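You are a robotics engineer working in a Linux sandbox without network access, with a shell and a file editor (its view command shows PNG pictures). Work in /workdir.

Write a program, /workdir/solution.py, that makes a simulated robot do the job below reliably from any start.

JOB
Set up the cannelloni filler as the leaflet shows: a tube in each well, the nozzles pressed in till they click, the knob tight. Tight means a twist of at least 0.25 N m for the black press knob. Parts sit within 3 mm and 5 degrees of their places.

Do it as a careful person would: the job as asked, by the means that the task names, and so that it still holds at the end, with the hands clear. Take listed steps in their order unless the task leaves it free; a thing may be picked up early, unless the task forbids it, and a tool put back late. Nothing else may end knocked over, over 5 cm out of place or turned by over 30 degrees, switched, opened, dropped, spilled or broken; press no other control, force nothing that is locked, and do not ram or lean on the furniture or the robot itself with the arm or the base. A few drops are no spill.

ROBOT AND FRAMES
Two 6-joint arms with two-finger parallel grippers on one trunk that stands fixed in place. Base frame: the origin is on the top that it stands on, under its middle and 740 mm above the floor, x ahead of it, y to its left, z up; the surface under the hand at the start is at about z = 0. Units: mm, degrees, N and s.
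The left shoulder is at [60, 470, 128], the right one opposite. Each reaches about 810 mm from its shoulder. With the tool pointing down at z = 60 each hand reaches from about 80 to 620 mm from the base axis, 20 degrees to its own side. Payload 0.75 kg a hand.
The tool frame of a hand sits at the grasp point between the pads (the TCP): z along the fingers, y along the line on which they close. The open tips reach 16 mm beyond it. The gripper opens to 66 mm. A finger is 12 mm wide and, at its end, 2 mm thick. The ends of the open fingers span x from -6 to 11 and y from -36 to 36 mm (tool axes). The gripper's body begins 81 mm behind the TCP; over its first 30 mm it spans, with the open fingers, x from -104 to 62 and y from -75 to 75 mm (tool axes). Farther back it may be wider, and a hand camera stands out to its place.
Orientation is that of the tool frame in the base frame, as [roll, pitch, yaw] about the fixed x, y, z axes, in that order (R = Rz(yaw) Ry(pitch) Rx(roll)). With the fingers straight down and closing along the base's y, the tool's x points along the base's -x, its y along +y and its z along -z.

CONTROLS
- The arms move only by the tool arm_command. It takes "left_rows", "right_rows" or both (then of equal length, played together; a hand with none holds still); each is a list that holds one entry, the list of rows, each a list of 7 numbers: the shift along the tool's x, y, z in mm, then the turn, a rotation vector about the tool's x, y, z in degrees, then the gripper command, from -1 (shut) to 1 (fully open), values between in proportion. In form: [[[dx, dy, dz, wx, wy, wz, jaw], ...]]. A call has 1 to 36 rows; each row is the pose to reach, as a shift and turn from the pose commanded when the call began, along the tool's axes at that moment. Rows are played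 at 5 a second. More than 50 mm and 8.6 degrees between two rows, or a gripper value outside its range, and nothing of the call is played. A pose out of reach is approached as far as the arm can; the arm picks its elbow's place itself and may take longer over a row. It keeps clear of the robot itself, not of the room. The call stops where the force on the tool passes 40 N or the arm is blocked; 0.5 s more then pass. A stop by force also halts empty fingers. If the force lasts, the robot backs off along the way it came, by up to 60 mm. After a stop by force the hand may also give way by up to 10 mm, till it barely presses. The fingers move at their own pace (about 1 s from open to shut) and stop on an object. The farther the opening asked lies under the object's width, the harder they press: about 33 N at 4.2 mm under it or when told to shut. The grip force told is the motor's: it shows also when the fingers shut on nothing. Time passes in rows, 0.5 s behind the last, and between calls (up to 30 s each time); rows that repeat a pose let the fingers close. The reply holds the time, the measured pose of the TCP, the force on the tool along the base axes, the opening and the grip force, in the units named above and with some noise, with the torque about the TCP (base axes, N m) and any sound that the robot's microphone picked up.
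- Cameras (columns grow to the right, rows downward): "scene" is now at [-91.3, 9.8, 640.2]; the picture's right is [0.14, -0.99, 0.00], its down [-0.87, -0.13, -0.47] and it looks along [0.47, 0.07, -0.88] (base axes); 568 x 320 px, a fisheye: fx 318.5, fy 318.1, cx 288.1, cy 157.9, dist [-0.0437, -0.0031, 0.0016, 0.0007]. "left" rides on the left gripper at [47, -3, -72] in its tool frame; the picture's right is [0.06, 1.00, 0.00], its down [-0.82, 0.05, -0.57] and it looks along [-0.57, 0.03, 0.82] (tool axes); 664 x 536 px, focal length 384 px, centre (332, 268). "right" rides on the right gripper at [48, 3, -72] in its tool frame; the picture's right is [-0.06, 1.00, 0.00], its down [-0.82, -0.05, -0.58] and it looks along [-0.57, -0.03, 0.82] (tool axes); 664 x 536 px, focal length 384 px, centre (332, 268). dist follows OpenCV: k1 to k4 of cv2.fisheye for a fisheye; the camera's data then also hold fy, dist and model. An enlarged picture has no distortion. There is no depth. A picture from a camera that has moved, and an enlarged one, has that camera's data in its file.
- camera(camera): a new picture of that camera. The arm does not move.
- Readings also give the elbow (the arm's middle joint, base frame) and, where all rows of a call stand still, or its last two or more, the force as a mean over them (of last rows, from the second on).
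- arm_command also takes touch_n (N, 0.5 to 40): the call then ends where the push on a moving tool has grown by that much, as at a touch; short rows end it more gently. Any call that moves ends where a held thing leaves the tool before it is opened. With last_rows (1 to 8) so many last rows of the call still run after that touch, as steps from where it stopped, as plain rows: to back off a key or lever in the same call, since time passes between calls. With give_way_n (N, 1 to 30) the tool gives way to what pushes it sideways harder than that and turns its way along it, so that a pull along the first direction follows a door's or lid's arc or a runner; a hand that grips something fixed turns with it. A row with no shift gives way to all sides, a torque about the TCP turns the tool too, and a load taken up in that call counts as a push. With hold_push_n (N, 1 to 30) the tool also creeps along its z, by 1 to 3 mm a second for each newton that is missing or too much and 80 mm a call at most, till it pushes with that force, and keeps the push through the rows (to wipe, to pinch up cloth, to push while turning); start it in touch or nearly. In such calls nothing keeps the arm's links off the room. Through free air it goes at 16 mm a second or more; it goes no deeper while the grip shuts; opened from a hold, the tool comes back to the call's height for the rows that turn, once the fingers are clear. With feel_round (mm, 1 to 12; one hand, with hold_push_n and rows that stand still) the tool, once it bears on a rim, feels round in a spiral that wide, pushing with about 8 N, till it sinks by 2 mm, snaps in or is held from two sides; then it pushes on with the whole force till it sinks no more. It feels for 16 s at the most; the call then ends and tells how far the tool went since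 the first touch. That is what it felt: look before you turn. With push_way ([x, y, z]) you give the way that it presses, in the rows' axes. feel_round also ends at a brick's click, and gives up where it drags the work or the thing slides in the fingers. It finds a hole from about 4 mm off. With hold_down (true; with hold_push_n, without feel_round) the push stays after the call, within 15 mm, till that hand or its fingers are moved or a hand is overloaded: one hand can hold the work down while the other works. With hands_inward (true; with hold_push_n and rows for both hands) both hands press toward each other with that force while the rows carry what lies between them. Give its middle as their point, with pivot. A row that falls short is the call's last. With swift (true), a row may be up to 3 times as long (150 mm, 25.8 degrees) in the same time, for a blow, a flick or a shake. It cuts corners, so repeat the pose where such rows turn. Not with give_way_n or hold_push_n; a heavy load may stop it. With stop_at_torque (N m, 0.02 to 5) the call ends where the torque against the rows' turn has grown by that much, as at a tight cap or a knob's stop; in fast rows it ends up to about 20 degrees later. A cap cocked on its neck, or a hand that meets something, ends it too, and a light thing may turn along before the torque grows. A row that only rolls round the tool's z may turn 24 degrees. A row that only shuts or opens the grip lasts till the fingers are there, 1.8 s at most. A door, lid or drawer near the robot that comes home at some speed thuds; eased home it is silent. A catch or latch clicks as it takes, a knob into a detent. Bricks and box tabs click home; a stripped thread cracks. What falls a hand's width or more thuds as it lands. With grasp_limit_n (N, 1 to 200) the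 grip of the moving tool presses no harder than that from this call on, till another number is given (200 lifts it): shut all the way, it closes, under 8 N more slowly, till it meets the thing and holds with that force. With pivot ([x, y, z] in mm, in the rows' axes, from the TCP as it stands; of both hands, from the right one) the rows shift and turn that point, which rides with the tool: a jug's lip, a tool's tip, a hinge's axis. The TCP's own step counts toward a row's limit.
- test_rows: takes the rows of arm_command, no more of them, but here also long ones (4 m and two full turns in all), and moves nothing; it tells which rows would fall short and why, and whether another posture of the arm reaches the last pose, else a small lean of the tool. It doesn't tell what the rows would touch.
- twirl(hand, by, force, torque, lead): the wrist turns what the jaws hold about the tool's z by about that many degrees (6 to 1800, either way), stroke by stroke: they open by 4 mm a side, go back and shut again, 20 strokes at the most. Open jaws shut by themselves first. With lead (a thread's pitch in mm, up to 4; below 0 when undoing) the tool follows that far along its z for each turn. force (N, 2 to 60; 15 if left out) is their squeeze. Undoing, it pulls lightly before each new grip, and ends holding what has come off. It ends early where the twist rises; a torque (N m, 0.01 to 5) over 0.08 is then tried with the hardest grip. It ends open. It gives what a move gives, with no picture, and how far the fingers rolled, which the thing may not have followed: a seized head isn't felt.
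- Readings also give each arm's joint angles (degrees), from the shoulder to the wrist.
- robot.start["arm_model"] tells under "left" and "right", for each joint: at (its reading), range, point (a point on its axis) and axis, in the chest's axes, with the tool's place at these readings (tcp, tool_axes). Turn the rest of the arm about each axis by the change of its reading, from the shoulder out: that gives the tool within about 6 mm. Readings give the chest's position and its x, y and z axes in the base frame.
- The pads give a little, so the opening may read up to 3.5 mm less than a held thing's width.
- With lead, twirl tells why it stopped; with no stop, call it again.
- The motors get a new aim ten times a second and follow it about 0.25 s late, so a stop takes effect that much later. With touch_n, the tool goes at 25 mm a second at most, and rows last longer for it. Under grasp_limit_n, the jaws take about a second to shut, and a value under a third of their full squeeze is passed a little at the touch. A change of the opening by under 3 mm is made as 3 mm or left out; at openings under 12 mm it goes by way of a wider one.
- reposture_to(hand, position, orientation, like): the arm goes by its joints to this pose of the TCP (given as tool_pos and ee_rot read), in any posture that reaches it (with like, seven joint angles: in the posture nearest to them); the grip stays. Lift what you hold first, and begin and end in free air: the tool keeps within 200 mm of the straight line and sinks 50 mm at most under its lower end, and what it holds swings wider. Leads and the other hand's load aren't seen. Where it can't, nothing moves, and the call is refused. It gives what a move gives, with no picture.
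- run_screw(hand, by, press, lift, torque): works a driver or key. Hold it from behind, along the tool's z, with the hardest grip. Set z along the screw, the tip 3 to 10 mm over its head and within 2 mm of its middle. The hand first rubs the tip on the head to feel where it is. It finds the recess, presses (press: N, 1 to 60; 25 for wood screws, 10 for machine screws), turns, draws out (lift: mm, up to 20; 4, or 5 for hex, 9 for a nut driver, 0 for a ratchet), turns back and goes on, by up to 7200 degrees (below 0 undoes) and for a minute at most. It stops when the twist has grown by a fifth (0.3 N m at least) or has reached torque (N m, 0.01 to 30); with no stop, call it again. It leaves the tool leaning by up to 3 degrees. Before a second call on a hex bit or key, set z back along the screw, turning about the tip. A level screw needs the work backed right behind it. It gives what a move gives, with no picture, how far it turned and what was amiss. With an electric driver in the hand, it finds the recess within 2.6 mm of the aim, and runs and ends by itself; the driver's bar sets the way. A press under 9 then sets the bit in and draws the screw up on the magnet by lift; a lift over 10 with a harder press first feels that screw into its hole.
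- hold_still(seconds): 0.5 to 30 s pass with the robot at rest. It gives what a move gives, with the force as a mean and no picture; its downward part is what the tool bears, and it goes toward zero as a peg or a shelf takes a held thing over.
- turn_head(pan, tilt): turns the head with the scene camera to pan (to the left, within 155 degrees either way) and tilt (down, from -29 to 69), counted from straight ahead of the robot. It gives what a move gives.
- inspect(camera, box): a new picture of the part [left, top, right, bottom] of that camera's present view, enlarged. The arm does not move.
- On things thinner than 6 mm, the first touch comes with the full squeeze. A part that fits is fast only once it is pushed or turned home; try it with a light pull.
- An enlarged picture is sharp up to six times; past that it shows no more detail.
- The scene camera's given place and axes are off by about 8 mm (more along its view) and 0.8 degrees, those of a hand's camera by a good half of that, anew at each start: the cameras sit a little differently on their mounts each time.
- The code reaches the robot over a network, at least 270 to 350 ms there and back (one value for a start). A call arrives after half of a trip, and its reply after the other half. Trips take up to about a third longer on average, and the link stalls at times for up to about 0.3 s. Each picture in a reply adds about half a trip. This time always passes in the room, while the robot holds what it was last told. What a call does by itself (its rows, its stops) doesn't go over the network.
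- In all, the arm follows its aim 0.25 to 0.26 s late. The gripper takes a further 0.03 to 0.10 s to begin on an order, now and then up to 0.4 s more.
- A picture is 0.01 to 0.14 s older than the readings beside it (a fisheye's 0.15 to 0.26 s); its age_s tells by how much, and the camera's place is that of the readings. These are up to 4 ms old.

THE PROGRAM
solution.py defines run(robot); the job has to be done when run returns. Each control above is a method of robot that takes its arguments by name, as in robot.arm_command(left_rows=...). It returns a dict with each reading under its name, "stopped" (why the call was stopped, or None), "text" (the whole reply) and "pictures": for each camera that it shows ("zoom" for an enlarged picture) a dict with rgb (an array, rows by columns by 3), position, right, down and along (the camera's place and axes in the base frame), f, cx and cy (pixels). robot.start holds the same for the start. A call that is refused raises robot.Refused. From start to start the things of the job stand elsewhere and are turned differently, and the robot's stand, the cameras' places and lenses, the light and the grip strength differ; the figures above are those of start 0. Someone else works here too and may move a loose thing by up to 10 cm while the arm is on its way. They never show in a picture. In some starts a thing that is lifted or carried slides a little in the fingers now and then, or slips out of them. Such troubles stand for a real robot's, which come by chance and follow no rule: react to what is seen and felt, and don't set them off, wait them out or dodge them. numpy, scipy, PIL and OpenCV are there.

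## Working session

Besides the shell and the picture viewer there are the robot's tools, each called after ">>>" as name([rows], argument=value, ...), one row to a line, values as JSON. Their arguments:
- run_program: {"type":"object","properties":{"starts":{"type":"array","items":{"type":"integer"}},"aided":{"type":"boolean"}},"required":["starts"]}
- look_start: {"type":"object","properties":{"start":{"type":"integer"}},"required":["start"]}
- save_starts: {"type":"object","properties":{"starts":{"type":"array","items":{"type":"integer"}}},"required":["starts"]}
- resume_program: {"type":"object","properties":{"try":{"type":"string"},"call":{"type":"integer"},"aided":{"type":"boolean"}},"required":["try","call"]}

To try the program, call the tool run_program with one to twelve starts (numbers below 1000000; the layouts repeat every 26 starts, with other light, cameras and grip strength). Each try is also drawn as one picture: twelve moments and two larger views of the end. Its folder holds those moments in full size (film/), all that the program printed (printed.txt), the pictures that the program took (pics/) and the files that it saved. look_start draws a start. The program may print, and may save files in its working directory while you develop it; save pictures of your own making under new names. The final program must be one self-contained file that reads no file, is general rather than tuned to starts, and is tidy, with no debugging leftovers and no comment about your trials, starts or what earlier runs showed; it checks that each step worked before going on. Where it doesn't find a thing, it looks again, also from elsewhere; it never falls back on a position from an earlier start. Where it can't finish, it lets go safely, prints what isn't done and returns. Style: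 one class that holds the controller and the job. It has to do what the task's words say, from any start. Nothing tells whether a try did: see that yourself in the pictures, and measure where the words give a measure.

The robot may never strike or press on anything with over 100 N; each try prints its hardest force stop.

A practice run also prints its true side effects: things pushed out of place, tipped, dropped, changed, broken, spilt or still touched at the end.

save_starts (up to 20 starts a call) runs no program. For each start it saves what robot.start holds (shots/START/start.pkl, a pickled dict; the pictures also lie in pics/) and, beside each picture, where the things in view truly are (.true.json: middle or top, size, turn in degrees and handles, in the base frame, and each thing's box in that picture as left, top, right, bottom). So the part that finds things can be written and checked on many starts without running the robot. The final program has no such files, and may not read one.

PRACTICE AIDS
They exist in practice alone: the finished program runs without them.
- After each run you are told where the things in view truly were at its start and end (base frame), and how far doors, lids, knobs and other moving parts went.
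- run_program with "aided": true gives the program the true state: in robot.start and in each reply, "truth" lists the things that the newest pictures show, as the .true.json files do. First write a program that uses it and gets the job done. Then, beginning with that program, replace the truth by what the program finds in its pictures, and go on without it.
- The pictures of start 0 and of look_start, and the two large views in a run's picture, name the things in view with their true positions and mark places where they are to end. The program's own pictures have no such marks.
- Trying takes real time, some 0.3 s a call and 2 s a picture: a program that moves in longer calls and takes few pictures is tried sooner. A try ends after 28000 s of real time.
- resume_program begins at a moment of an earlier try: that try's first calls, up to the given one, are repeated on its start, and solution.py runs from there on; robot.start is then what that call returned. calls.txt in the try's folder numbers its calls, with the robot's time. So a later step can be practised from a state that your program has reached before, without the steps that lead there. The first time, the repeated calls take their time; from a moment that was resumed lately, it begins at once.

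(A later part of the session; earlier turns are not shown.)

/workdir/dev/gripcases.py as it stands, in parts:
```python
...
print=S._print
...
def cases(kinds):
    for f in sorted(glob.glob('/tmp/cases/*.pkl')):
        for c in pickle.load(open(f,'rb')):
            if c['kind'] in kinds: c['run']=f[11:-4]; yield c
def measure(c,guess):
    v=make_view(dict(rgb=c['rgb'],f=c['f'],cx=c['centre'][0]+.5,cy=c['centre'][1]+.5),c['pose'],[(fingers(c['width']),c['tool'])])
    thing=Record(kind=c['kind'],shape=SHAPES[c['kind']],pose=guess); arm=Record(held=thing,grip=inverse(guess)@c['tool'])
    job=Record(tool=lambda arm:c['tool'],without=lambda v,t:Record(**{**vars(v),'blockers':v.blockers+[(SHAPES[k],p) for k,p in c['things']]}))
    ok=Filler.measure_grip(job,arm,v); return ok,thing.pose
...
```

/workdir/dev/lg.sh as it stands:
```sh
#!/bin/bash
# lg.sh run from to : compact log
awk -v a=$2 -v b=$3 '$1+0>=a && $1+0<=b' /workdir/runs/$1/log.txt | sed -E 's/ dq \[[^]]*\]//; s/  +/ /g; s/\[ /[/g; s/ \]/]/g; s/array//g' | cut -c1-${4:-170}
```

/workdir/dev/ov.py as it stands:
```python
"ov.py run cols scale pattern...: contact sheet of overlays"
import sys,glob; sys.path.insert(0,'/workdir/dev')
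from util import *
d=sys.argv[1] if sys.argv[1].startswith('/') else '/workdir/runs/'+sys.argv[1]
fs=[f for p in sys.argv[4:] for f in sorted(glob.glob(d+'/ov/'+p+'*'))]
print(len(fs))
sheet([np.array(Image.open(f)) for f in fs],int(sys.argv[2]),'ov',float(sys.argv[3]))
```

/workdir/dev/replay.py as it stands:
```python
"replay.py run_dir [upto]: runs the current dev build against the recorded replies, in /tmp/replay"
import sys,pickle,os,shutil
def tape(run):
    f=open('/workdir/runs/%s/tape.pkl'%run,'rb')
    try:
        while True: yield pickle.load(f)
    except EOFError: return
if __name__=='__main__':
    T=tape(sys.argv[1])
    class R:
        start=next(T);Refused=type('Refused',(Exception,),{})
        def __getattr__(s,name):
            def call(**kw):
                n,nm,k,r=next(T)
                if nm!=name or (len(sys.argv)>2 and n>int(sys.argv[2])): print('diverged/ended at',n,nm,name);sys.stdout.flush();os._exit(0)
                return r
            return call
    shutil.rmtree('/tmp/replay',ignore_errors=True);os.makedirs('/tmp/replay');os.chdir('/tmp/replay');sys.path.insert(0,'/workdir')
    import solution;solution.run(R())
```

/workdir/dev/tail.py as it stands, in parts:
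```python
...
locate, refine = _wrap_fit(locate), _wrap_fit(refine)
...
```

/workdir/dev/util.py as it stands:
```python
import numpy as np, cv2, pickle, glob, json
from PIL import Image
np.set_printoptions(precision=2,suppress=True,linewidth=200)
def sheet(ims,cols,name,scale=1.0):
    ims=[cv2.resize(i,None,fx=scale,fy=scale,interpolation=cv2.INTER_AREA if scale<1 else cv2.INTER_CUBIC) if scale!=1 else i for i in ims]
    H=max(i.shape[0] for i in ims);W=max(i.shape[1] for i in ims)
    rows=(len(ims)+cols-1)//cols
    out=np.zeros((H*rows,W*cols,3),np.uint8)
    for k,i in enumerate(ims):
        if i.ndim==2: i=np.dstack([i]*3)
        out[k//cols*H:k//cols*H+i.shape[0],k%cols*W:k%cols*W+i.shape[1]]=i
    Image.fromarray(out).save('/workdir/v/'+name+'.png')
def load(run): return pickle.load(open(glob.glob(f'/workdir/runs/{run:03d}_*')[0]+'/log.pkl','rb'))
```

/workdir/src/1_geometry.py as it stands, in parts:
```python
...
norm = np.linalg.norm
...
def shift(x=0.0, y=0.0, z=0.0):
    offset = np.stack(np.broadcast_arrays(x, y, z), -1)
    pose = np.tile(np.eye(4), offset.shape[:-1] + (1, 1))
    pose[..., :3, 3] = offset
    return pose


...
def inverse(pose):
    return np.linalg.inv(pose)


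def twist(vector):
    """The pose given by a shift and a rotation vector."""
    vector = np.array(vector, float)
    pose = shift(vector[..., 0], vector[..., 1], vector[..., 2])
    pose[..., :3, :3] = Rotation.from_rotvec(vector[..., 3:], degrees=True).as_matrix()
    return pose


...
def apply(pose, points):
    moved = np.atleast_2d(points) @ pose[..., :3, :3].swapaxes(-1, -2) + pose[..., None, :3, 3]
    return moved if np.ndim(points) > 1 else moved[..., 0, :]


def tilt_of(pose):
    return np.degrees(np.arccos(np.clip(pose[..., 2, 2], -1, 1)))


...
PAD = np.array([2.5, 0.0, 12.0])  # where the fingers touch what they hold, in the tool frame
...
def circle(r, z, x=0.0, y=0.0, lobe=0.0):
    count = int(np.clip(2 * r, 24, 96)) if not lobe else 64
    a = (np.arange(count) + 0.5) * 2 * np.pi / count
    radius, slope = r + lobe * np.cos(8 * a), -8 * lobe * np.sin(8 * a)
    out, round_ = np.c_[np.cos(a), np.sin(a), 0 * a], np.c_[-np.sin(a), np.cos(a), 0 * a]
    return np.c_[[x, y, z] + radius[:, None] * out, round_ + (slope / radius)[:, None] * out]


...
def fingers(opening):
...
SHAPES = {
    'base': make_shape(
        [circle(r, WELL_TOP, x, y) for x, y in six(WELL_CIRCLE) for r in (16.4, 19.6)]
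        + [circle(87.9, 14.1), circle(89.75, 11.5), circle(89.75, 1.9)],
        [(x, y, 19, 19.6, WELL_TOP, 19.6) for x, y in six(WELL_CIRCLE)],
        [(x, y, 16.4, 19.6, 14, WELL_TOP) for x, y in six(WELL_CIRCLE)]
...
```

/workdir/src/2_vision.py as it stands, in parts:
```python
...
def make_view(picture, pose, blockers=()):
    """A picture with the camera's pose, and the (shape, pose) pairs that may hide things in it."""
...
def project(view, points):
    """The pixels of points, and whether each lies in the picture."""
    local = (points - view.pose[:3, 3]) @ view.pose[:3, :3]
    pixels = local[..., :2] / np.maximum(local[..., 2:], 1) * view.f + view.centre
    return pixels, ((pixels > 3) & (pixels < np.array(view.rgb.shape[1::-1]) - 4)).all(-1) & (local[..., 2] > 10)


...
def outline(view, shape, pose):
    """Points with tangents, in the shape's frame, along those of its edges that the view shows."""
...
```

```bash
cd /workdir/dev && cat > /tmp/t3.py <<'E'
import sys; sys.path.insert(0,'/workdir/dev')
from gripcases import *
rng=np.random.default_rng(1)
kind=sys.argv[1]
cs=[c for c in cases([kind])]
cs=[cs[i] for i in rng.permutation(len(cs))[:10]]
ims=[]
for c in cs:
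    ok,ref=measure(c,c['result']); pads=c['tool']@shift(*PAD)
    v=make_view(dict(rgb=c['rgb'],f=c['f'],cx=c['centre'][0]+.5,cy=c['centre'][1]+.5),c['pose'],[(fingers(c['width']),c['tool'])]+[(SHAPES[k],p) for k,p in c['things']])
    sc=lambda p:(lambda f:'%.2f/%d'%(f.share,f.count))(S.refine(v,SHAPES[kind],p,pads,[.1]*6,reaches=(2,)))
    out=[]
    for dx,rot in ((3,0),(7,0),(2,6),(3,12)):
        a=rng.uniform(0,6.28); g=pads@twist([dx*np.cos(a),0,dx*np.sin(a),0,rot*rng.choice([-1,1]),0])@inverse(pads)@ref
        ok,p=measure(c,g); d=inverse(ref)@p
        out.append('%s e%.1f t%.1f'%(sc(p),norm(d[:3,3]),tilt_of(d)))
    print(c['run'],c['call'],'t%.0f'%(180-tilt_of(inverse(ref)@c['tool'])),'ref',sc(ref),'|',' | '.join(out))
    im=(255*(c['rgb']/255.)**.7).astype(np.uint8)
    for u in project(v,apply(ref,outline(v,SHAPES[kind],ref)[:,:3]))[0]: cv2.circle(im,tuple(int(x) for x in u.round()),1,(255,0,255),-1)
    ims.append(im[100:400,180:480])
sheet(ims,5,'ov',1.1)
E
python /tmp/t3.py tube
```

```text
022_start0 168 t30 ref 0.92/67 | 0.90/66 e0.0 t0.0 | 0.73/51 e5.5 t0.7 | 0.90/66 e0.0 t0.0 | 0.67/46 e10.8 t7.0
022_start7 113 t30 ref 0.90/66 | 0.85/62 e0.3 t0.0 | 0.88/64 e0.2 t0.0 | 0.70/33 e14.3 t9.4 | 0.62/63 e20.9 t12.9
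022_start5 47 t30 ref 0.82/60 | 0.84/61 e0.0 t0.0 | 0.86/63 e0.2 t0.0 | 0.81/59 e0.0 t0.0 | 0.76/54 e5.8 t0.7
022_start0 152 t30 ref 0.89/64 | 0.89/64 e0.2 t0.0 | 0.88/63 e0.1 t0.0 | 0.88/63 e0.0 t0.0 | 0.61/72 e12.6 t9.9
022_start5 74 t30 ref 0.82/45 | 0.83/44 e0.6 t0.4 | 0.75/40 e1.1 t0.7 | 0.67/31 e17.7 t10.4 | 0.70/32 e18.0 t10.6
022_start0 90 t45 ref 0.87/98 | 0.88/99 e0.0 t0.0 | 0.89/101 e0.1 t0.0 | 0.83/57 e14.9 t9.5 | 0.83/58 e14.9 t9.5
022_start5 110 t30 ref 0.79/58 | 0.79/58 e0.3 t0.0 | 0.69/48 e8.3 t0.5 | 0.75/51 e5.9 t1.9 | 0.81/59 e0.0 t0.0
022_start5 45 t30 ref 0.85/62 | 0.88/64 e0.0 t0.0 | 0.85/62 e0.1 t0.0 | 0.88/64 e0.0 t0.0 | 0.62/43 e10.6 t7.0
022_start7 66 t30 ref 0.80/60 | 0.79/59 e0.1 t0.0 | 0.81/61 e0.1 t0.0 | 0.80/60 e0.0 t0.0 | 0.55/40 e22.5 t14.6
022_start0 157 t30 ref 0.83/40 | 0.80/39 e0.3 t0.0 | 0.79/38 e3.9 t2.6 | 0.79/38 e8.9 t5.8 | 0.77/81 e16.9 t10.9
```

View /workdir/v/ov.png

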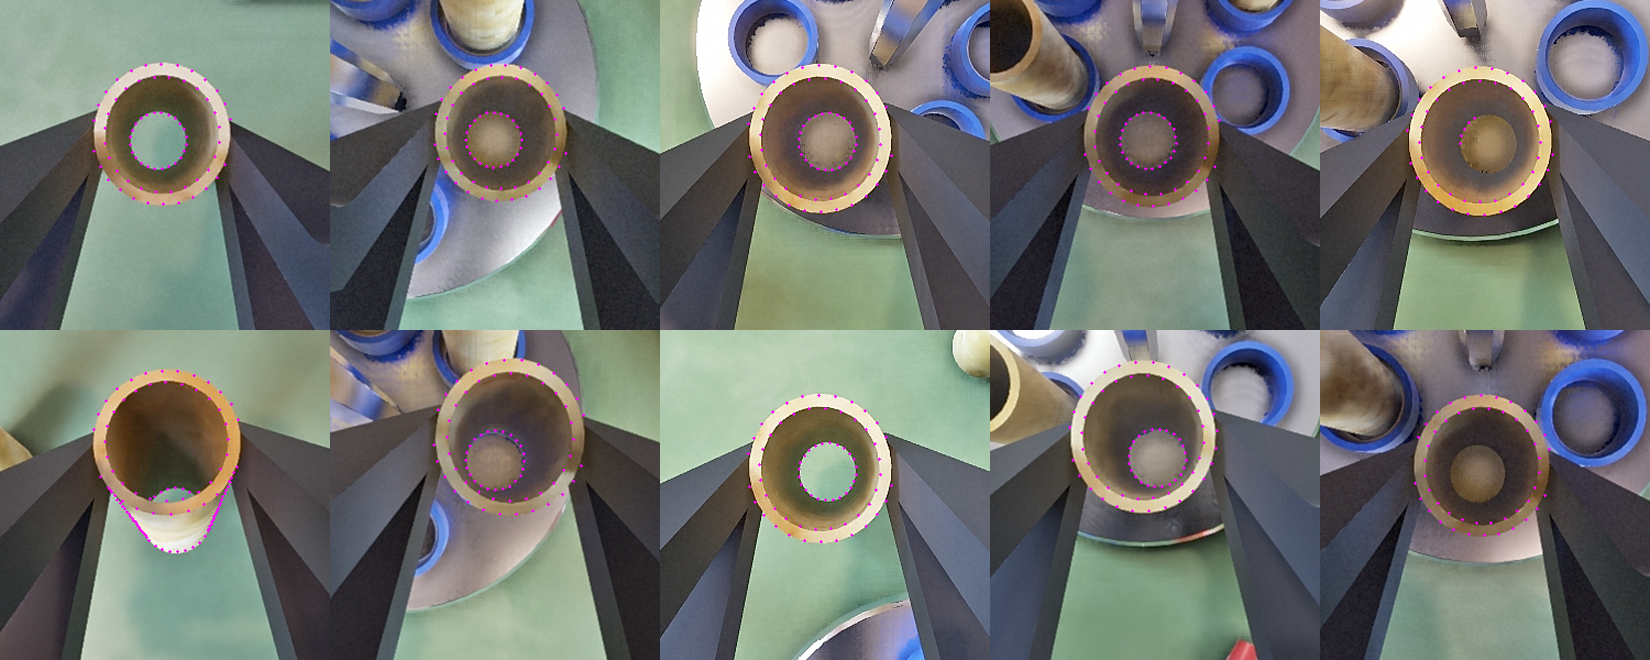

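```bash
cd /workdir && python - <<'E'
import glob,re,numpy as np
for f in sorted(glob.glob('runs/0*/log.txt')):
    rows={}
    for l in open(f):
        m=re.match(r'\s*(\d+)\s+fit measure_grip (\w+) share ([\d.]+) n (\d+) \[(.*)\]',l)
        if m: rows.setdefault(int(m[1]),[]).append((m[2],float(m[3]),int(m[4]),np.array(m[5].split(),float)))
    n=0
    for c,r in rows.items():
        b=max(r,key=lambda x:x[1])
        if (abs(b[3][:3]).max()>1.8 or abs(b[3][3:]).max()>2.5 or b[1]<.7) and n<7: print(f[5:-8],c,len(r),*b); n+=1
E
```

```text
012_start0 51 1 tube 0.67 33 [-0.4  0.1  0.7 -0.3  0.2 -0.1]
012_start10 43 1 tube 0.93 67 [-1.1  0.1  2.   0.2  0.3  0.1]
012_start10 49 1 tube 0.69 33 [-0.4  0.1  0.4  0.1 -1.   0. ]
012_start10 60 2 tube 0.9 60 [-8.3  0.1 15.5  0.1  0.3  0.1]
012_start10 66 1 tube 0.95 41 [-0.  -0.   0.3 -0.  -3.1 -0. ]
013_start3 111 2 nozzle 0.81 42 [ 1.3  0.1 -2.4  0.2 -0.5  0.1]
015_start0 291 2 piston 1.0 83 [ 1.4 -0.   1.4 -0.2 -4.4 -0.1]
015_start10 196 1 nozzle 0.83 49 [-1.1 -0.   2.1  0.   0.9  0. ]
015_start10 245 2 piston 1.0 96 [-0.1  0.   0.1 -0.4 -4.3 -0.2]
015_start10 256 3 knob 0.65 69 [-0.1  0.1 -0.3 -0.1  0.4  1.6]
015_start10 259 3 knob 0.66 71 [-2.5  0.1  1.5 -0.2 -5.5 -0.3]
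015_start3 129 2 nozzle 0.83 43 [ 2.1  0.3 -1.8  0.4  0.4  0.3]
015_start3 165 3 nozzle 0.78 38 [-0.1 -0.1  0.1  2.3 -3.3  1.6]
015_start5 234 2 nozzle 0.9 66 [-0.6 -0.1 -0.   2.8 -0.1  2.6]
017_start10 255 3 knob 0.64 70 [-1.9  0.2  1.4  0.   0.   0.7]
017_start10 258 2 knob 0.78 83 [ 0.  -0.4 -0.1  0.6 -0.4 -4.4]
018_start10 261 2 knob 0.76 84 [-0.1 -0.2  0.2  0.2 -0.5 -3.3]
018_start10 292 3 knob 0.77 80 [ -2.3  -0.6   5.3  -1.9  -7.1 -12.1]
020_start0 305 2 knob 0.8 74 [-1.2 -0.2  0.2  1.7 -0.7 -5.9]
022_start0 265 1 nozzle 0.96 48 [-1.2 -0.1  2.2  0.1  0.4  0. ]
022_start3 304 2 nozzle 0.88 52 [ 0.1  0.1  0.1 -1.4  3.3 -1.1]
022_start3 340 3 nozzle 0.76 45 [-0.  -0.1  0.1 -1.7 12.4 -0.7]
022_start3 359 2 nozzle 0.79 34 [ 2.1 -0.1 -2.  -0.3 -1.8 -0.1]
022_start3 364 3 nozzle 0.82 40 [ -1.7   0.1   0.4   0.3 -12.9   0.3]
022_start3 400 3 nozzle 0.79 45 [ 0.7 -0.1  0.4  2.1 11.8  0.8]
022_start3 457 3 nozzle 0.81 48 [ 0.7 -0.2 -0.1 -0.2 12.2 -0. ]
022_start3 459 2 nozzle 0.79 41 [ 1.4 -0.1 -2.1 -0.2 -2.5 -0.1]
022_start5 119 2 tube 0.84 41 [ 0.4 -0.1  0.5  0.8  2.8  0.4]
022_start5 153 2 tube 0.79 38 [ 0.4 -0.3  0.6  1.3  2.8  0.6]
022_start5 295 3 nozzle 0.73 43 [-0.2  0.1  0.6 -2.8 -1.4 -1.9]
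022_start5 404 2 barrel 1.0 46 [-2.4  0.3 -1.3 -1.1  0.5 -1.4]
022_start7 83 1 tube 0.85 62 [-0.3  0.1  2.2 -0.2 -0.2 -0.1]
022_start7 142 3 tube 0.97 66 [-7.1  0.  13.   0.   0.2  0. ]
```

```bash
cd /workdir && grep -h "TEXT" runs/01[2-9]*/log.txt runs/02*/log.txt | sed -E 's/^ *[0-9]+ +TEXT //; s/[0-9]+(\.[0-9]+)?/N/g' | cut -c1-220 | sort | uniq -c | sort -rn | head -20; grep "out of reach" runs/01[2-9]*/log.txt runs/02*/log.txt | cut -c1-260 | head; grep -n "SETBACK" runs/022_start0/log.txt runs/022_start5/log.txt
```

```text
    158 arm_command None stops so far: N, the hardest at N N
     44 arm_command None heard: snap
      4 twirl the jaws are shut, and hold nothing fingers rolled: N | strokes: N | stopped: the jaws are shut, and hold nothing
      4 arm_command None right hand out of reach, approached as far as the arm can: row N (row N: the arm would meet the robot's body; short by N mm and N degrees)
      4 arm_command None heard: snap | stops so far: N, the hardest at N N
      3 arm_command stopped in row N (right hand): the torque grew by the amount asked; the commanded pose is now the measured one stopped in row N (right hand): the torque grew by the amount asked; the commanded pose is now the
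      3 arm_command stopped in row N (left hand): the torque grew by the amount asked; the commanded pose is now the measured one stopped in row N (left hand): the torque grew by the amount asked; the commanded pose is now the m
      2 arm_command stopped in row N (right hand): the force on the tool passed its limit at N N (the readings are from after the stop); the commanded pose is now the measured one stops so far: N, the hardest at N N | stopped in
      1 twirl the force on the tool changed by as much as was asked; the commanded pose is now the measured one stopped: the force on the tool changed by as much as was asked; the commanded pose is now the measured one | fingers
      1 reposture_to None stops so far: N, the hardest at N N
      1 arm_command stopped in row N (right hand): the held thing left the tool; the commanded pose is now the measured one stopped in row N (right hand): the held thing left the tool; the commanded pose is now the measured one
      1 arm_command stopped in row N (left hand): the held thing left the tool; the commanded pose is now the measured one stopped in row N (left hand): the held thing left the tool; the commanded pose is now the measured one
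      1 arm_command None right hand out of reach, approached as far as the arm can: row N (row N: joint N at its end (N is at the shoulder); short by N mm and N degrees)
runs/022_start7/log.txt:260   TEXT arm_command None right hand out of reach, approached as far as the arm can: row 3 (row 3: the arm would meet the robot's body; short by 3.0 mm and 0.0 degrees)
runs/022_start7/log.txt:270   TEXT arm_command None right hand out of reach, approached as far as the arm can: row 2 (row 2: the arm would meet the robot's body; short by 5.0 mm and 0.0 degrees)
runs/022_start7/log.txt:279   TEXT arm_command None right hand out of reach, approached as far as the arm can: row 6 (row 6: the arm would meet the robot's body; short by 4.0 mm and 0.0 degrees)
runs/022_start7/log.txt:280   TEXT arm_command None right hand out of reach, approached as far as the arm can: row 2 (row 2: the arm would meet the robot's body; short by 8.0 mm and 0.0 degrees)
runs/022_start7/log.txt:287   TEXT arm_command None right hand out of reach, approached as far as the arm can: row 1 (row 1: joint 5 at its end (1 is at the shoulder); short by 18.0 mm and 0.0 degrees)
runs/022_start0/log.txt:135:108 SETBACK Setback: no free way for the left arm.
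runs/022_start0/log.txt:497:414 SETBACK Setback: the barrel is not in its place.
```

```bash
cd /workdir && bash dev/lg.sh 022_start0 96 116 200; echo; bash dev/lg.sh 022_start0 398 440 200
```

```text
 96 lower/nudge r 5 pad [362.5 -12.4 90.8] err [-1.3 1.2 0.4] F [-5.4 -5.7 1.3] w 25.4 5.2
 97 fit measure_grip tube share 0.89 n 84 [0. 0. -0.1 0. 0. 0.]
 98 let_go/set_jaws r 3 pad [362.4 -12.7 89.] err [-1.3 0.9 -1.3] F [-5.8 -4.9 1.3] w 37.4 0.0
 99 let_go/glide r 7 pad [373.6 -42.4 120.2] err [-2. 0.2 -2.4] F [1.2 0.9 -3.7] w 37.4 0.0
100 fit check tube share 1.00 n 100 [-0.1 0.1 0.3 -0.3 0.1 -0.]
100 ADVANCE tube cpu 33 wall 219
100 PLAN tube 0.3s ('left', ([287.6, 418.4, -0.]), 'tilt 30', 'cost 9.1', 'slot', ([-25. , -43.3, 14.]))
101 park/cross r 16 pad [373.8 -424.1 286.8] err [-0.4 -0. 0.7] F [0. -0.3 -4.3] w 37.4 0.0
102 travel/cross l 15 pad [292.9 396.2 115.6] err [1.3 -0.1 0.6] F [0.3 -0.2 2.4] w 44.4 0.1
103 fit refit tube share 0.98 n 120 [1.9 -2.1 0.2 -0.1 -0.2 -0.]
104 pick/glide l 4 pad [290.7 402.1 98.5] err [-1. -1.5 -0.2] F [0.5 -0.4 3.3] w 44.4 0.1
105 pick/glide l 6 pad [289.4 416.5 76.4] err [-0.1 0.1 0.3] F [0.6 -0.8 2.4] w 44.4 0.1
106 pick/set_jaws l 3 pad [289.8 417.8 75.4] err [0.4 1.3 -1.1] F [0.9 0.6 0.8] w 25.2 5.9
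107 lift/glide l 6 pad [289.3 418.4 100.1] err [-0.1 1.9 -1.3] F [0.5 0.8 -4.9] w 25.2 6.2
108 fit measure_grip tube share 0.92 n 66 [-0.6 0. 1.1 -0. 0.3 -0.]
108 SETBACK Setback: no free way for the left arm.
108 RECOVER Setback: no free way for the left arm.
109 lift/glide l 6 pad [289. 418.2 124.4] err [-0.4 -0.2 -0.7] F [0.5 -0.2 -4.6] w 25.2 6.8
110 travel/cross l 24 pad [289.6 177.9 102.6] err [0.4 -1.1 1.1] F [0.5 0. 2.2] w 25.2 6.9
111 fit measure_grip tube share 0.92 n 66 [-0.1 -0. 0.1 -0. 0. -0.]
112 lay/glide l 5 pad [289.4 179.1 84.] err [0.3 0.1 0.4] F [0.5 -0.2 2.5] w 25.2 6.4
113 lay/nudge l 5 pad [290.9 177.9 75.5] err [1.1 -0.7 -0.1] F [-5.5 3.7 1.6] w 25.2 6.2
114 let_go/set_jaws l 3 pad [291.5 177.3 74.7] err [1.7 -1.2 -1.] F [-2.8 2.3 -0.7] w 37.2 0.0
115 let_go/glide l 7 pad [303.9 196.4 112.5] err [-1.2 1.1 -2.] F [0.8 -0.5 -4.4] w 37.2 0.0
116 park/cross l 12 pad [373.7 419.3 289.2] err [-0.1 -0.8 -0.2] F [1.7 -1.3 -2.5] w 37.2 0.0

398 pick/glide r 6 pad [332.9 -359.2 40.2] err [0.4 -0.7 0.3] F [1.4 0. 4.1] w 26.4 0.0
399 pick/set_jaws r 3 pad [332.7 -359.4 39.2] err [-0.2 -0.1 -1.1] F [0.3 0.2 2.8] w 1.9 32.9
400 lift/glide r 6 pad [330.9 -359.9 63.4] err [-2.1 -0.6 -1.8] F [0.6 0.5 -5.7] w 1.9 33.0
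401 fit measure_grip barrel share 1.00 n 37 [-1. 0.3 -0.5 -0.3 0.2 -0.3]
403 travel/cross r 41 pad [344.4 -53.3 249.5] err [-0.9 1.2 -0.4] F [8.3 12. 6.1] w 1.9 32.9
404 fit measure_grip barrel share 0.92 n 33 [0.1 -0. -0.1 -0.1 -0. -0.]
404 fit measure_anchor disc share 0.98 n 123 [-0.8 -1.1 -0.2 0.1 -0. 0.5]
405 put/glide r 11 pad [346.3 -56.9 169.2] err [0.6 -1. -1.3] F [6.1 9.6 1.6] w 1.9 32.5
406 settle/nudge r 3 pad [344.9 -56.2 168.6] err [-0.5 0.1 -0.6] F [4.9 9.2 0.7] w 1.9 33.3
407 lower/nudge r 5 pad [345.9 -54.9 160.1] err [0.2 0.6 2.1] F [-3.3 -5.2 -0.9] w 1.9 33.4
408 lower/wiggle r 19 pad [346. -54.8 159.6] err [0.3 0.8 1.6] F [-4.8 -8.3 -4.6] w 1.9 32.9
409 lower/nudge r 3 pad [345.9 -54.9 159.6] err [0.2 0.6 1.6] F [-6.3 -8.3 -3.] w 1.9 33.1
410 fit measure_grip barrel share 0.96 n 22 [0.1 0.1 -0. 0.1 0.1 0.]
411 let_go/set_jaws r 3 pad [345.1 -54.1 159.5] err [-0.6 1.5 1.5] F [-0.7 -2.8 -0.1] w 12.7 0.1
412 let_go/glide r 7 pad [339.9 -59.8 201.7] err [0.4 -1.5 -0.7] F [0.7 0. -4.3] w 12.7 0.0
413 travel/cross r 6 pad [291.5 -15.4 274.] err [0.4 0.7 0.3] F [1.4 3.4 -0.9] w 66.0 0.1
414 fit measure_anchor disc share 0.66 n 125 [1.2 -1. -4.6 0.1 0. 2.4]
414 fit check barrel share 0.86 n 156 [0.1 -0.8 5.7 -1.2 0.5 -0.]
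414 SETBACK Setback: the barrel is not in its place.
414 RECOVER Setback: the barrel is not in its place.
415 park/cross r 35 pad [374.6 -423.4 286.1] err [0.4 0.7 0.] F [7.7 1.7 4.3] w 66.0 0.1
418 SURVEY bas[319 9 20] lea[534 -14 1] blo[259 -191 18] pis[425 -216 17] bar[320 8 147] kno[418 -356 8]
418 ADVANCE barrel cpu 58 wall 893
418 PLAN barrel 0.3s ('right', ([319.9, 8.8, 119.1]), 'tilt 10', 'cost 13.3', 'slot', ([0., 0., 8.]))
419 travel/cross r 25 pad [285.5 -52.1 205.3] err [0.1 -0.3 0.1] F [-3.8 -8.8 -3.7] w 25.9 0.0
420 fit refit barrel share 0.77 n 64 [-0.5 0.1 2.5 -0.3 -0.2 2.7]
421 pick/glide r 4 pad [288. -51.7 189.1] err [0.5 0.7 -0.2] F [1.3 2.6 3.1] w 25.9 0.0
422 pick/glide r 6 pad [290.5 -54. 163.1] err [-0.7 0.1 -0.4] F [1.3 2.7 3.5] w 25.9 0.0
423 pick/set_jaws r 3 pad [291. -54.5 162.8] err [0.5 -0.4 -0.3] F [-1.9 -1.2 0.9] w 2.6 32.9
424 lift/glide r 14 pad [290.8 -56.1 249.2] err [0.3 -2.1 -1.3] F [-5. -11.5 -6.8] w 2.6 33.1
425 fit measure_grip barrel share 0.87 n 33 [-1.1 -0. 1. -0.4 0.8 -0.3]
426 travel/cross r 9 pad [343.7 -55.7 249.1] err [-0.1 -0.1 -2.4] F [7.7 12.8 6.1] w 2.6 32.7
427 fit measure_grip barrel share 0.90 n 36 [-0.6 0.1 1.2 -0.3 0.2 -0.1]
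427 fit measure_anchor disc share 0.97 n 137 [-1. -0.8 0.1 0.1 -0. 0.3]
428 put/glide r 11 pad [344.6 -56.2 174.8] err [0.4 0.3 1.1] F [6.8 9.9 1.8] w 2.6 32.9
429 lower/nudge r 6 pad [344.3 -56.3 162.2] err [-0.8 -0.8 0.5] F [-4.4 -7.6 0.1] w 2.6 33.1
430 lower/wiggle r 19 pad [345.4 -53.9 162.9] err [0.4 1.6 1.1] F [-5.6 -8.5 -3.2] w 2.6 33.3
431 lower/nudge r 3 pad [345.4 -53.8 162.9] err [0.4 1.7 1.1] F [-4.8 -8.4 -3.] w 2.6 32.8
432 fit measure_grip barrel share 0.82 n 27 [0.2 0.1 -0.1 0.4 0. 0.1]
433 let_go/set_jaws r 3 pad [346.2 -51.7 162.] err [1.2 3.9 0.3] F [-0.2 0.1 0.1] w 12.7 0.1
434 let_go/glide r 7 pad [339.5 -58.4 208.3] err [0.3 -0.7 2.] F [-0.8 -1.3 -3.5] w 12.7 0.1
435 travel/cross r 6 pad [290.9 -15.6 272.3] err [-0. 0.3 -1.6] F [-0.7 0.5 -2.3] w 66.0 0.0
436 fit measure_anchor disc share 0.65 n 123 [-0.3 -1.2 -1.4 -0. -0.1 -0.5]
436 fit check barrel share 0.89 n 154 [-1.4 0.7 1.9 -1.2 0.2 -0.]
436 ADVANCE piston cpu 60 wall 961
436 PLAN piston 0.2s ('right', ([424.9, -215.6, -2.6]), 'tilt 25', 'cost 9.3', 'slot', ([0., 0., 140.]))
437 travel/cross r 18 pad [412.8 -201.6 71.5] err [2. 1.8 2.2] F [0.4 0.3 3.1] w 48.0 0.1
438 fit refit piston share 0.99 n 135 [3.2 0.3 1.8 -0. -0.1 -0.]
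439 pick/glide r 4 pad [419.4 -209.1 53.4] err [-0.7 -0.9 -0.4] F [0.5 1.3 2.1] w 48.0 0.1
440 pick/glide r 6 pad [428. -214.5 30.1] err [-0.3 0.8 -0.1] F [1.1 1.3 3.1] w 48.0 0.1
```

```bash
cd /workdir && python dev/ov.py 022_start0 2 1.0 414 436; python - <<'E'
import sys; sys.path.insert(0,'dev')
from replay import tape
t=tape('022_start0'); next(t)
for e in t:
    if e[0] in (404,410,414,427,436):
        for x in e[3].get('truth') or []:
            if 'barrel' in x['name'] or 'disc' in x['name']: print(e[0], x)
E
```

```text
4
404 {'name': 'white nozzle disc', 'centre': [325.0, 10.0, 125.0], 'size': [156.0, 156.0, 30.0], 'yaw': -91.0, 'tilt': 0, 'foot_top_z': [110.0, 140.0]}
404 {'name': 'clear barrel', 'centre': [323.0, 12.0, 235.0], 'size': [142.0, 142.0, 55.0], 'yaw': -77.0, 'tilt': 0, 'foot_top_z': [207.0, 264.0]}
410 {'name': 'white nozzle disc', 'centre': [325.0, 10.0, 125.0], 'size': [156.0, 156.0, 30.0], 'yaw': -88.0, 'tilt': 0, 'foot_top_z': [110.0, 140.0]}
410 {'name': 'clear barrel', 'centre': [325.0, 10.0, 146.0], 'size': [142.0, 142.0, 55.0], 'yaw': -77.0, 'tilt': 1, 'foot_top_z': [117.0, 174.0]}
414 {'name': 'white nozzle disc', 'centre': [325.0, 10.0, 125.0], 'size': [156.0, 156.0, 30.0], 'yaw': -88.0, 'tilt': 0, 'foot_top_z': [110.0, 140.0]}
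414 {'name': 'clear barrel', 'centre': [325.0, 10.0, 145.0], 'size': [142.0, 142.0, 55.0], 'yaw': -77.0, 'tilt': 0, 'foot_top_z': [118.0, 173.0]}
427 {'name': 'white nozzle disc', 'centre': [325.0, 10.0, 125.0], 'size': [156.0, 156.0, 30.0], 'yaw': -89.0, 'tilt': 0, 'foot_top_z': [110.0, 140.0]}
427 {'name': 'clear barrel', 'centre': [324.0, 11.0, 231.0], 'size': [142.0, 142.0, 55.0], 'yaw': -31.0, 'tilt': 1, 'foot_top_z': [202.0, 260.0]}
436 {'name': 'white nozzle disc', 'centre': [325.0, 10.0, 125.0], 'size': [156.0, 156.0, 30.0], 'yaw': -86.0, 'tilt': 0, 'foot_top_z': [110.0, 140.0]}
436 {'name': 'clear barrel', 'centre': [326.0, 12.0, 145.0], 'size': [142.0, 142.0, 55.0], 'yaw': -31.0, 'tilt': 0, 'foot_top_z': [118.0, 173.0]}
```

View /workdir/v/ov.png

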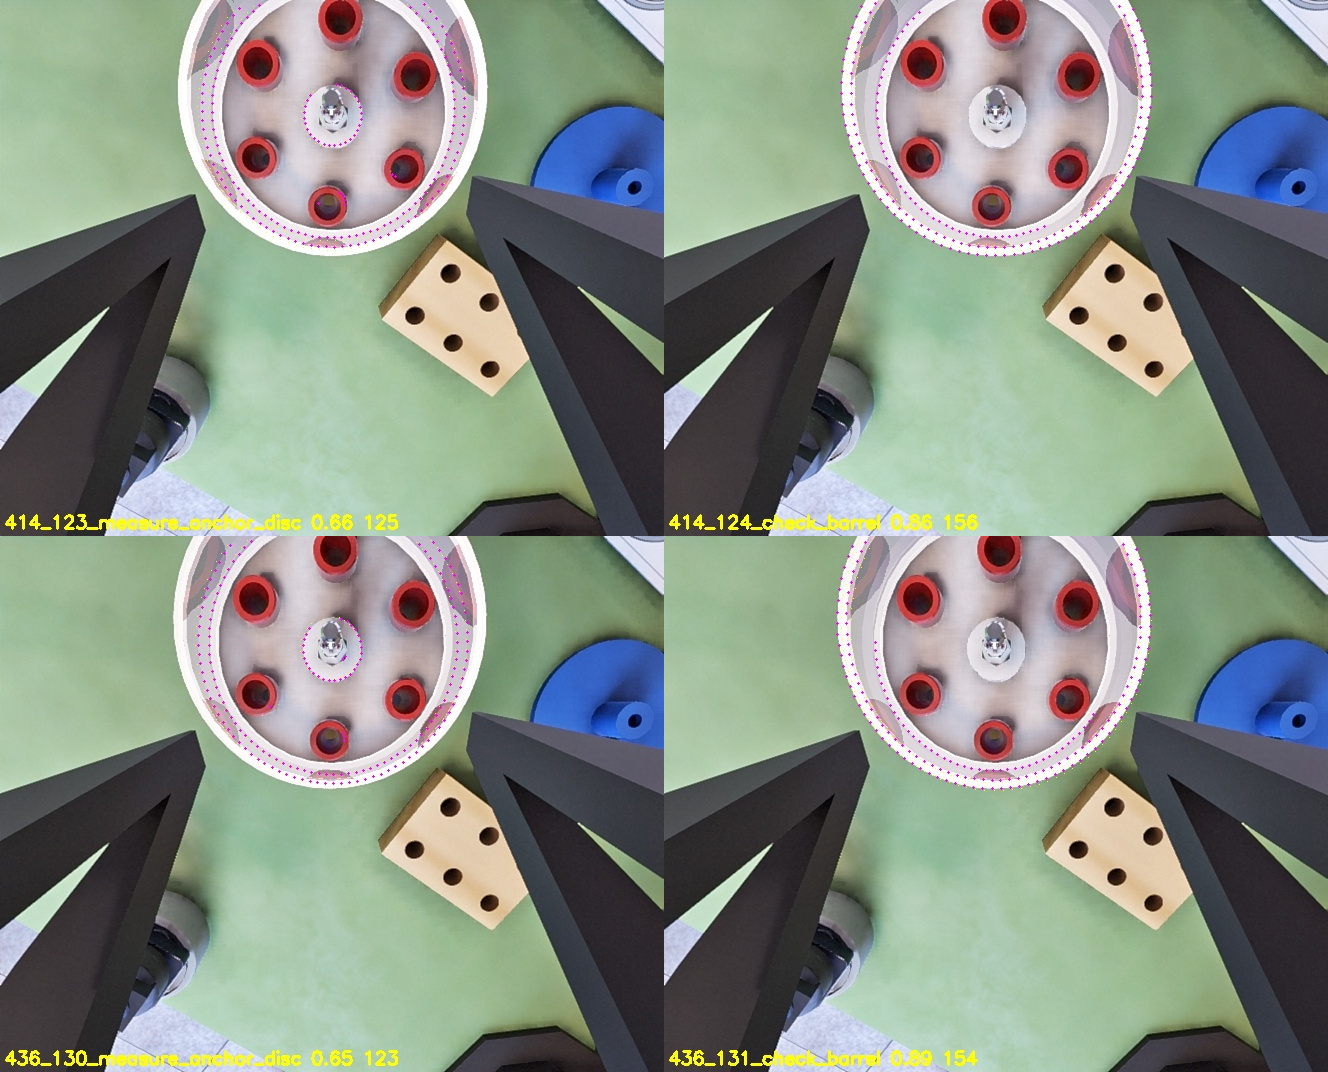

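```bash
cd /workdir && cat > dev/yaw.py <<'E'
"yaw.py run...: the disc's true skew over a run"
import sys,re; sys.path.insert(0,'/workdir/dev')
from replay import tape
for run in sys.argv[1:]:
    adv={int(l.split()[0]):l.split()[2] for l in open('/workdir/runs/%s/log.txt'%run) if ' ADVANCE ' in l}
    t=tape(run); s=next(t); base=None; out=[]; last=None
    off=min(adv) if min(adv)>0 else 0
    for e in t:
        for x in e[3].get('truth') or []:
            if 'base' in x['name'] or 'stand' in x['name']: base=x['yaw']
            if 'disc' in x['name'] and 120<x['centre'][2]<127: last=x['yaw']
        if e[0] in adv and last is not None: out.append('%s:%d'%(adv[e[0]][:3],(last-(base or 0)+30)%60-30))
    print(run,base,' '.join(out),'end',last is not None and (last-(base or 0)+30)%60-30)
E
python dev/yaw.py 022_start0 022_start5 022_start3 022_start7 015_start0 015_start10 015_start3 015_start5; python - <<'E'
import sys; sys.path.insert(0,'/workdir/dev')
from replay import tape
t=tape('022_start0'); print(*[x for x in next(t)['truth']][:4],sep='\n')
E
```

```text
022_start0 None noz:-30 noz:-30 noz:-29 noz:-29 noz:-30 noz:-30 noz:-30 bar:29 bar:-28 pis:-26 kno:-29 tig:-29 end -29.0
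022_start5 None noz:-30 noz:-30 noz:-30 noz:-30 noz:-30 noz:-26 noz:-26 noz:-30 noz:-30 bar:-30 pis:-26 kno:-27 tig:-27 end -27.0
022_start3 None noz:-30 noz:-29 noz:28 noz:28 noz:29 noz:29 noz:-29 noz:-29 noz:-26 noz:-26 noz:29 noz:28 noz:29 noz:27 noz:27 noz:-30 noz:25 noz:29 end 23.0
022_start7 None noz:-30 noz:-30 noz:-28 noz:-30 noz:-30 noz:-30 noz:-30 end -30.0
015_start0 None noz:-30 noz:-30 noz:-29 noz:-30 noz:29 noz:-30 noz:-30 bar:-30 pis:-30 kno:-30 kno:-30 kno:-30 kno:-30 kno:-30 kno:-30 kno:-30 kno:-30 kno:-30 end -30.0
015_start10 None noz:-30 noz:-30 noz:-29 noz:-27 noz:-30 noz:-26 bar:-28 pis:-28 kno:-28 end -28.0
015_start3 None noz:-30 noz:-29 noz:-26 noz:-30 noz:27 noz:27 noz:27 noz:27 noz:-30 noz:-30 bar:-30 pis:-29 kno:-29 end -29.0
015_start5 None noz:-30 noz:-29 noz:-30 noz:-29 noz:-29 noz:-30 noz:-30 noz:28 noz:28 bar:-30 pis:-30 kno:-30 kno:-30 kno:-30 kno:-30 kno:-30 kno:-30 kno:-30 kno:-30 kno:-30 end -30.0
{'name': 'cannelloni tube', 'centre': [188.0, 134.0, 45.0], 'size': [28.0, 27.0, 90.0], 'yaw': 156.0, 'tilt': 0, 'foot_top_z': [0.0, 90.0]}
{'name': 'cannelloni tube', 'centre': [390.0, 163.0, 45.0], 'size': [28.0, 27.0, 90.0], 'yaw': -98.0, 'tilt': 0, 'foot_top_z': [0.0, 90.0]}
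{'name': 'cannelloni tube', 'centre': [125.0, 296.0, 45.0], 'size': [28.0, 27.0, 90.0], 'yaw': -52.0, 'tilt': 0, 'foot_top_z': [0.0, 90.0]}
{'name': 'cannelloni tube', 'centre': [295.0, 418.0, 45.0], 'size': [28.0, 27.0, 90.0], 'yaw': -144.0, 'tilt': 0, 'foot_top_z': [0.0, 90.0]}
```

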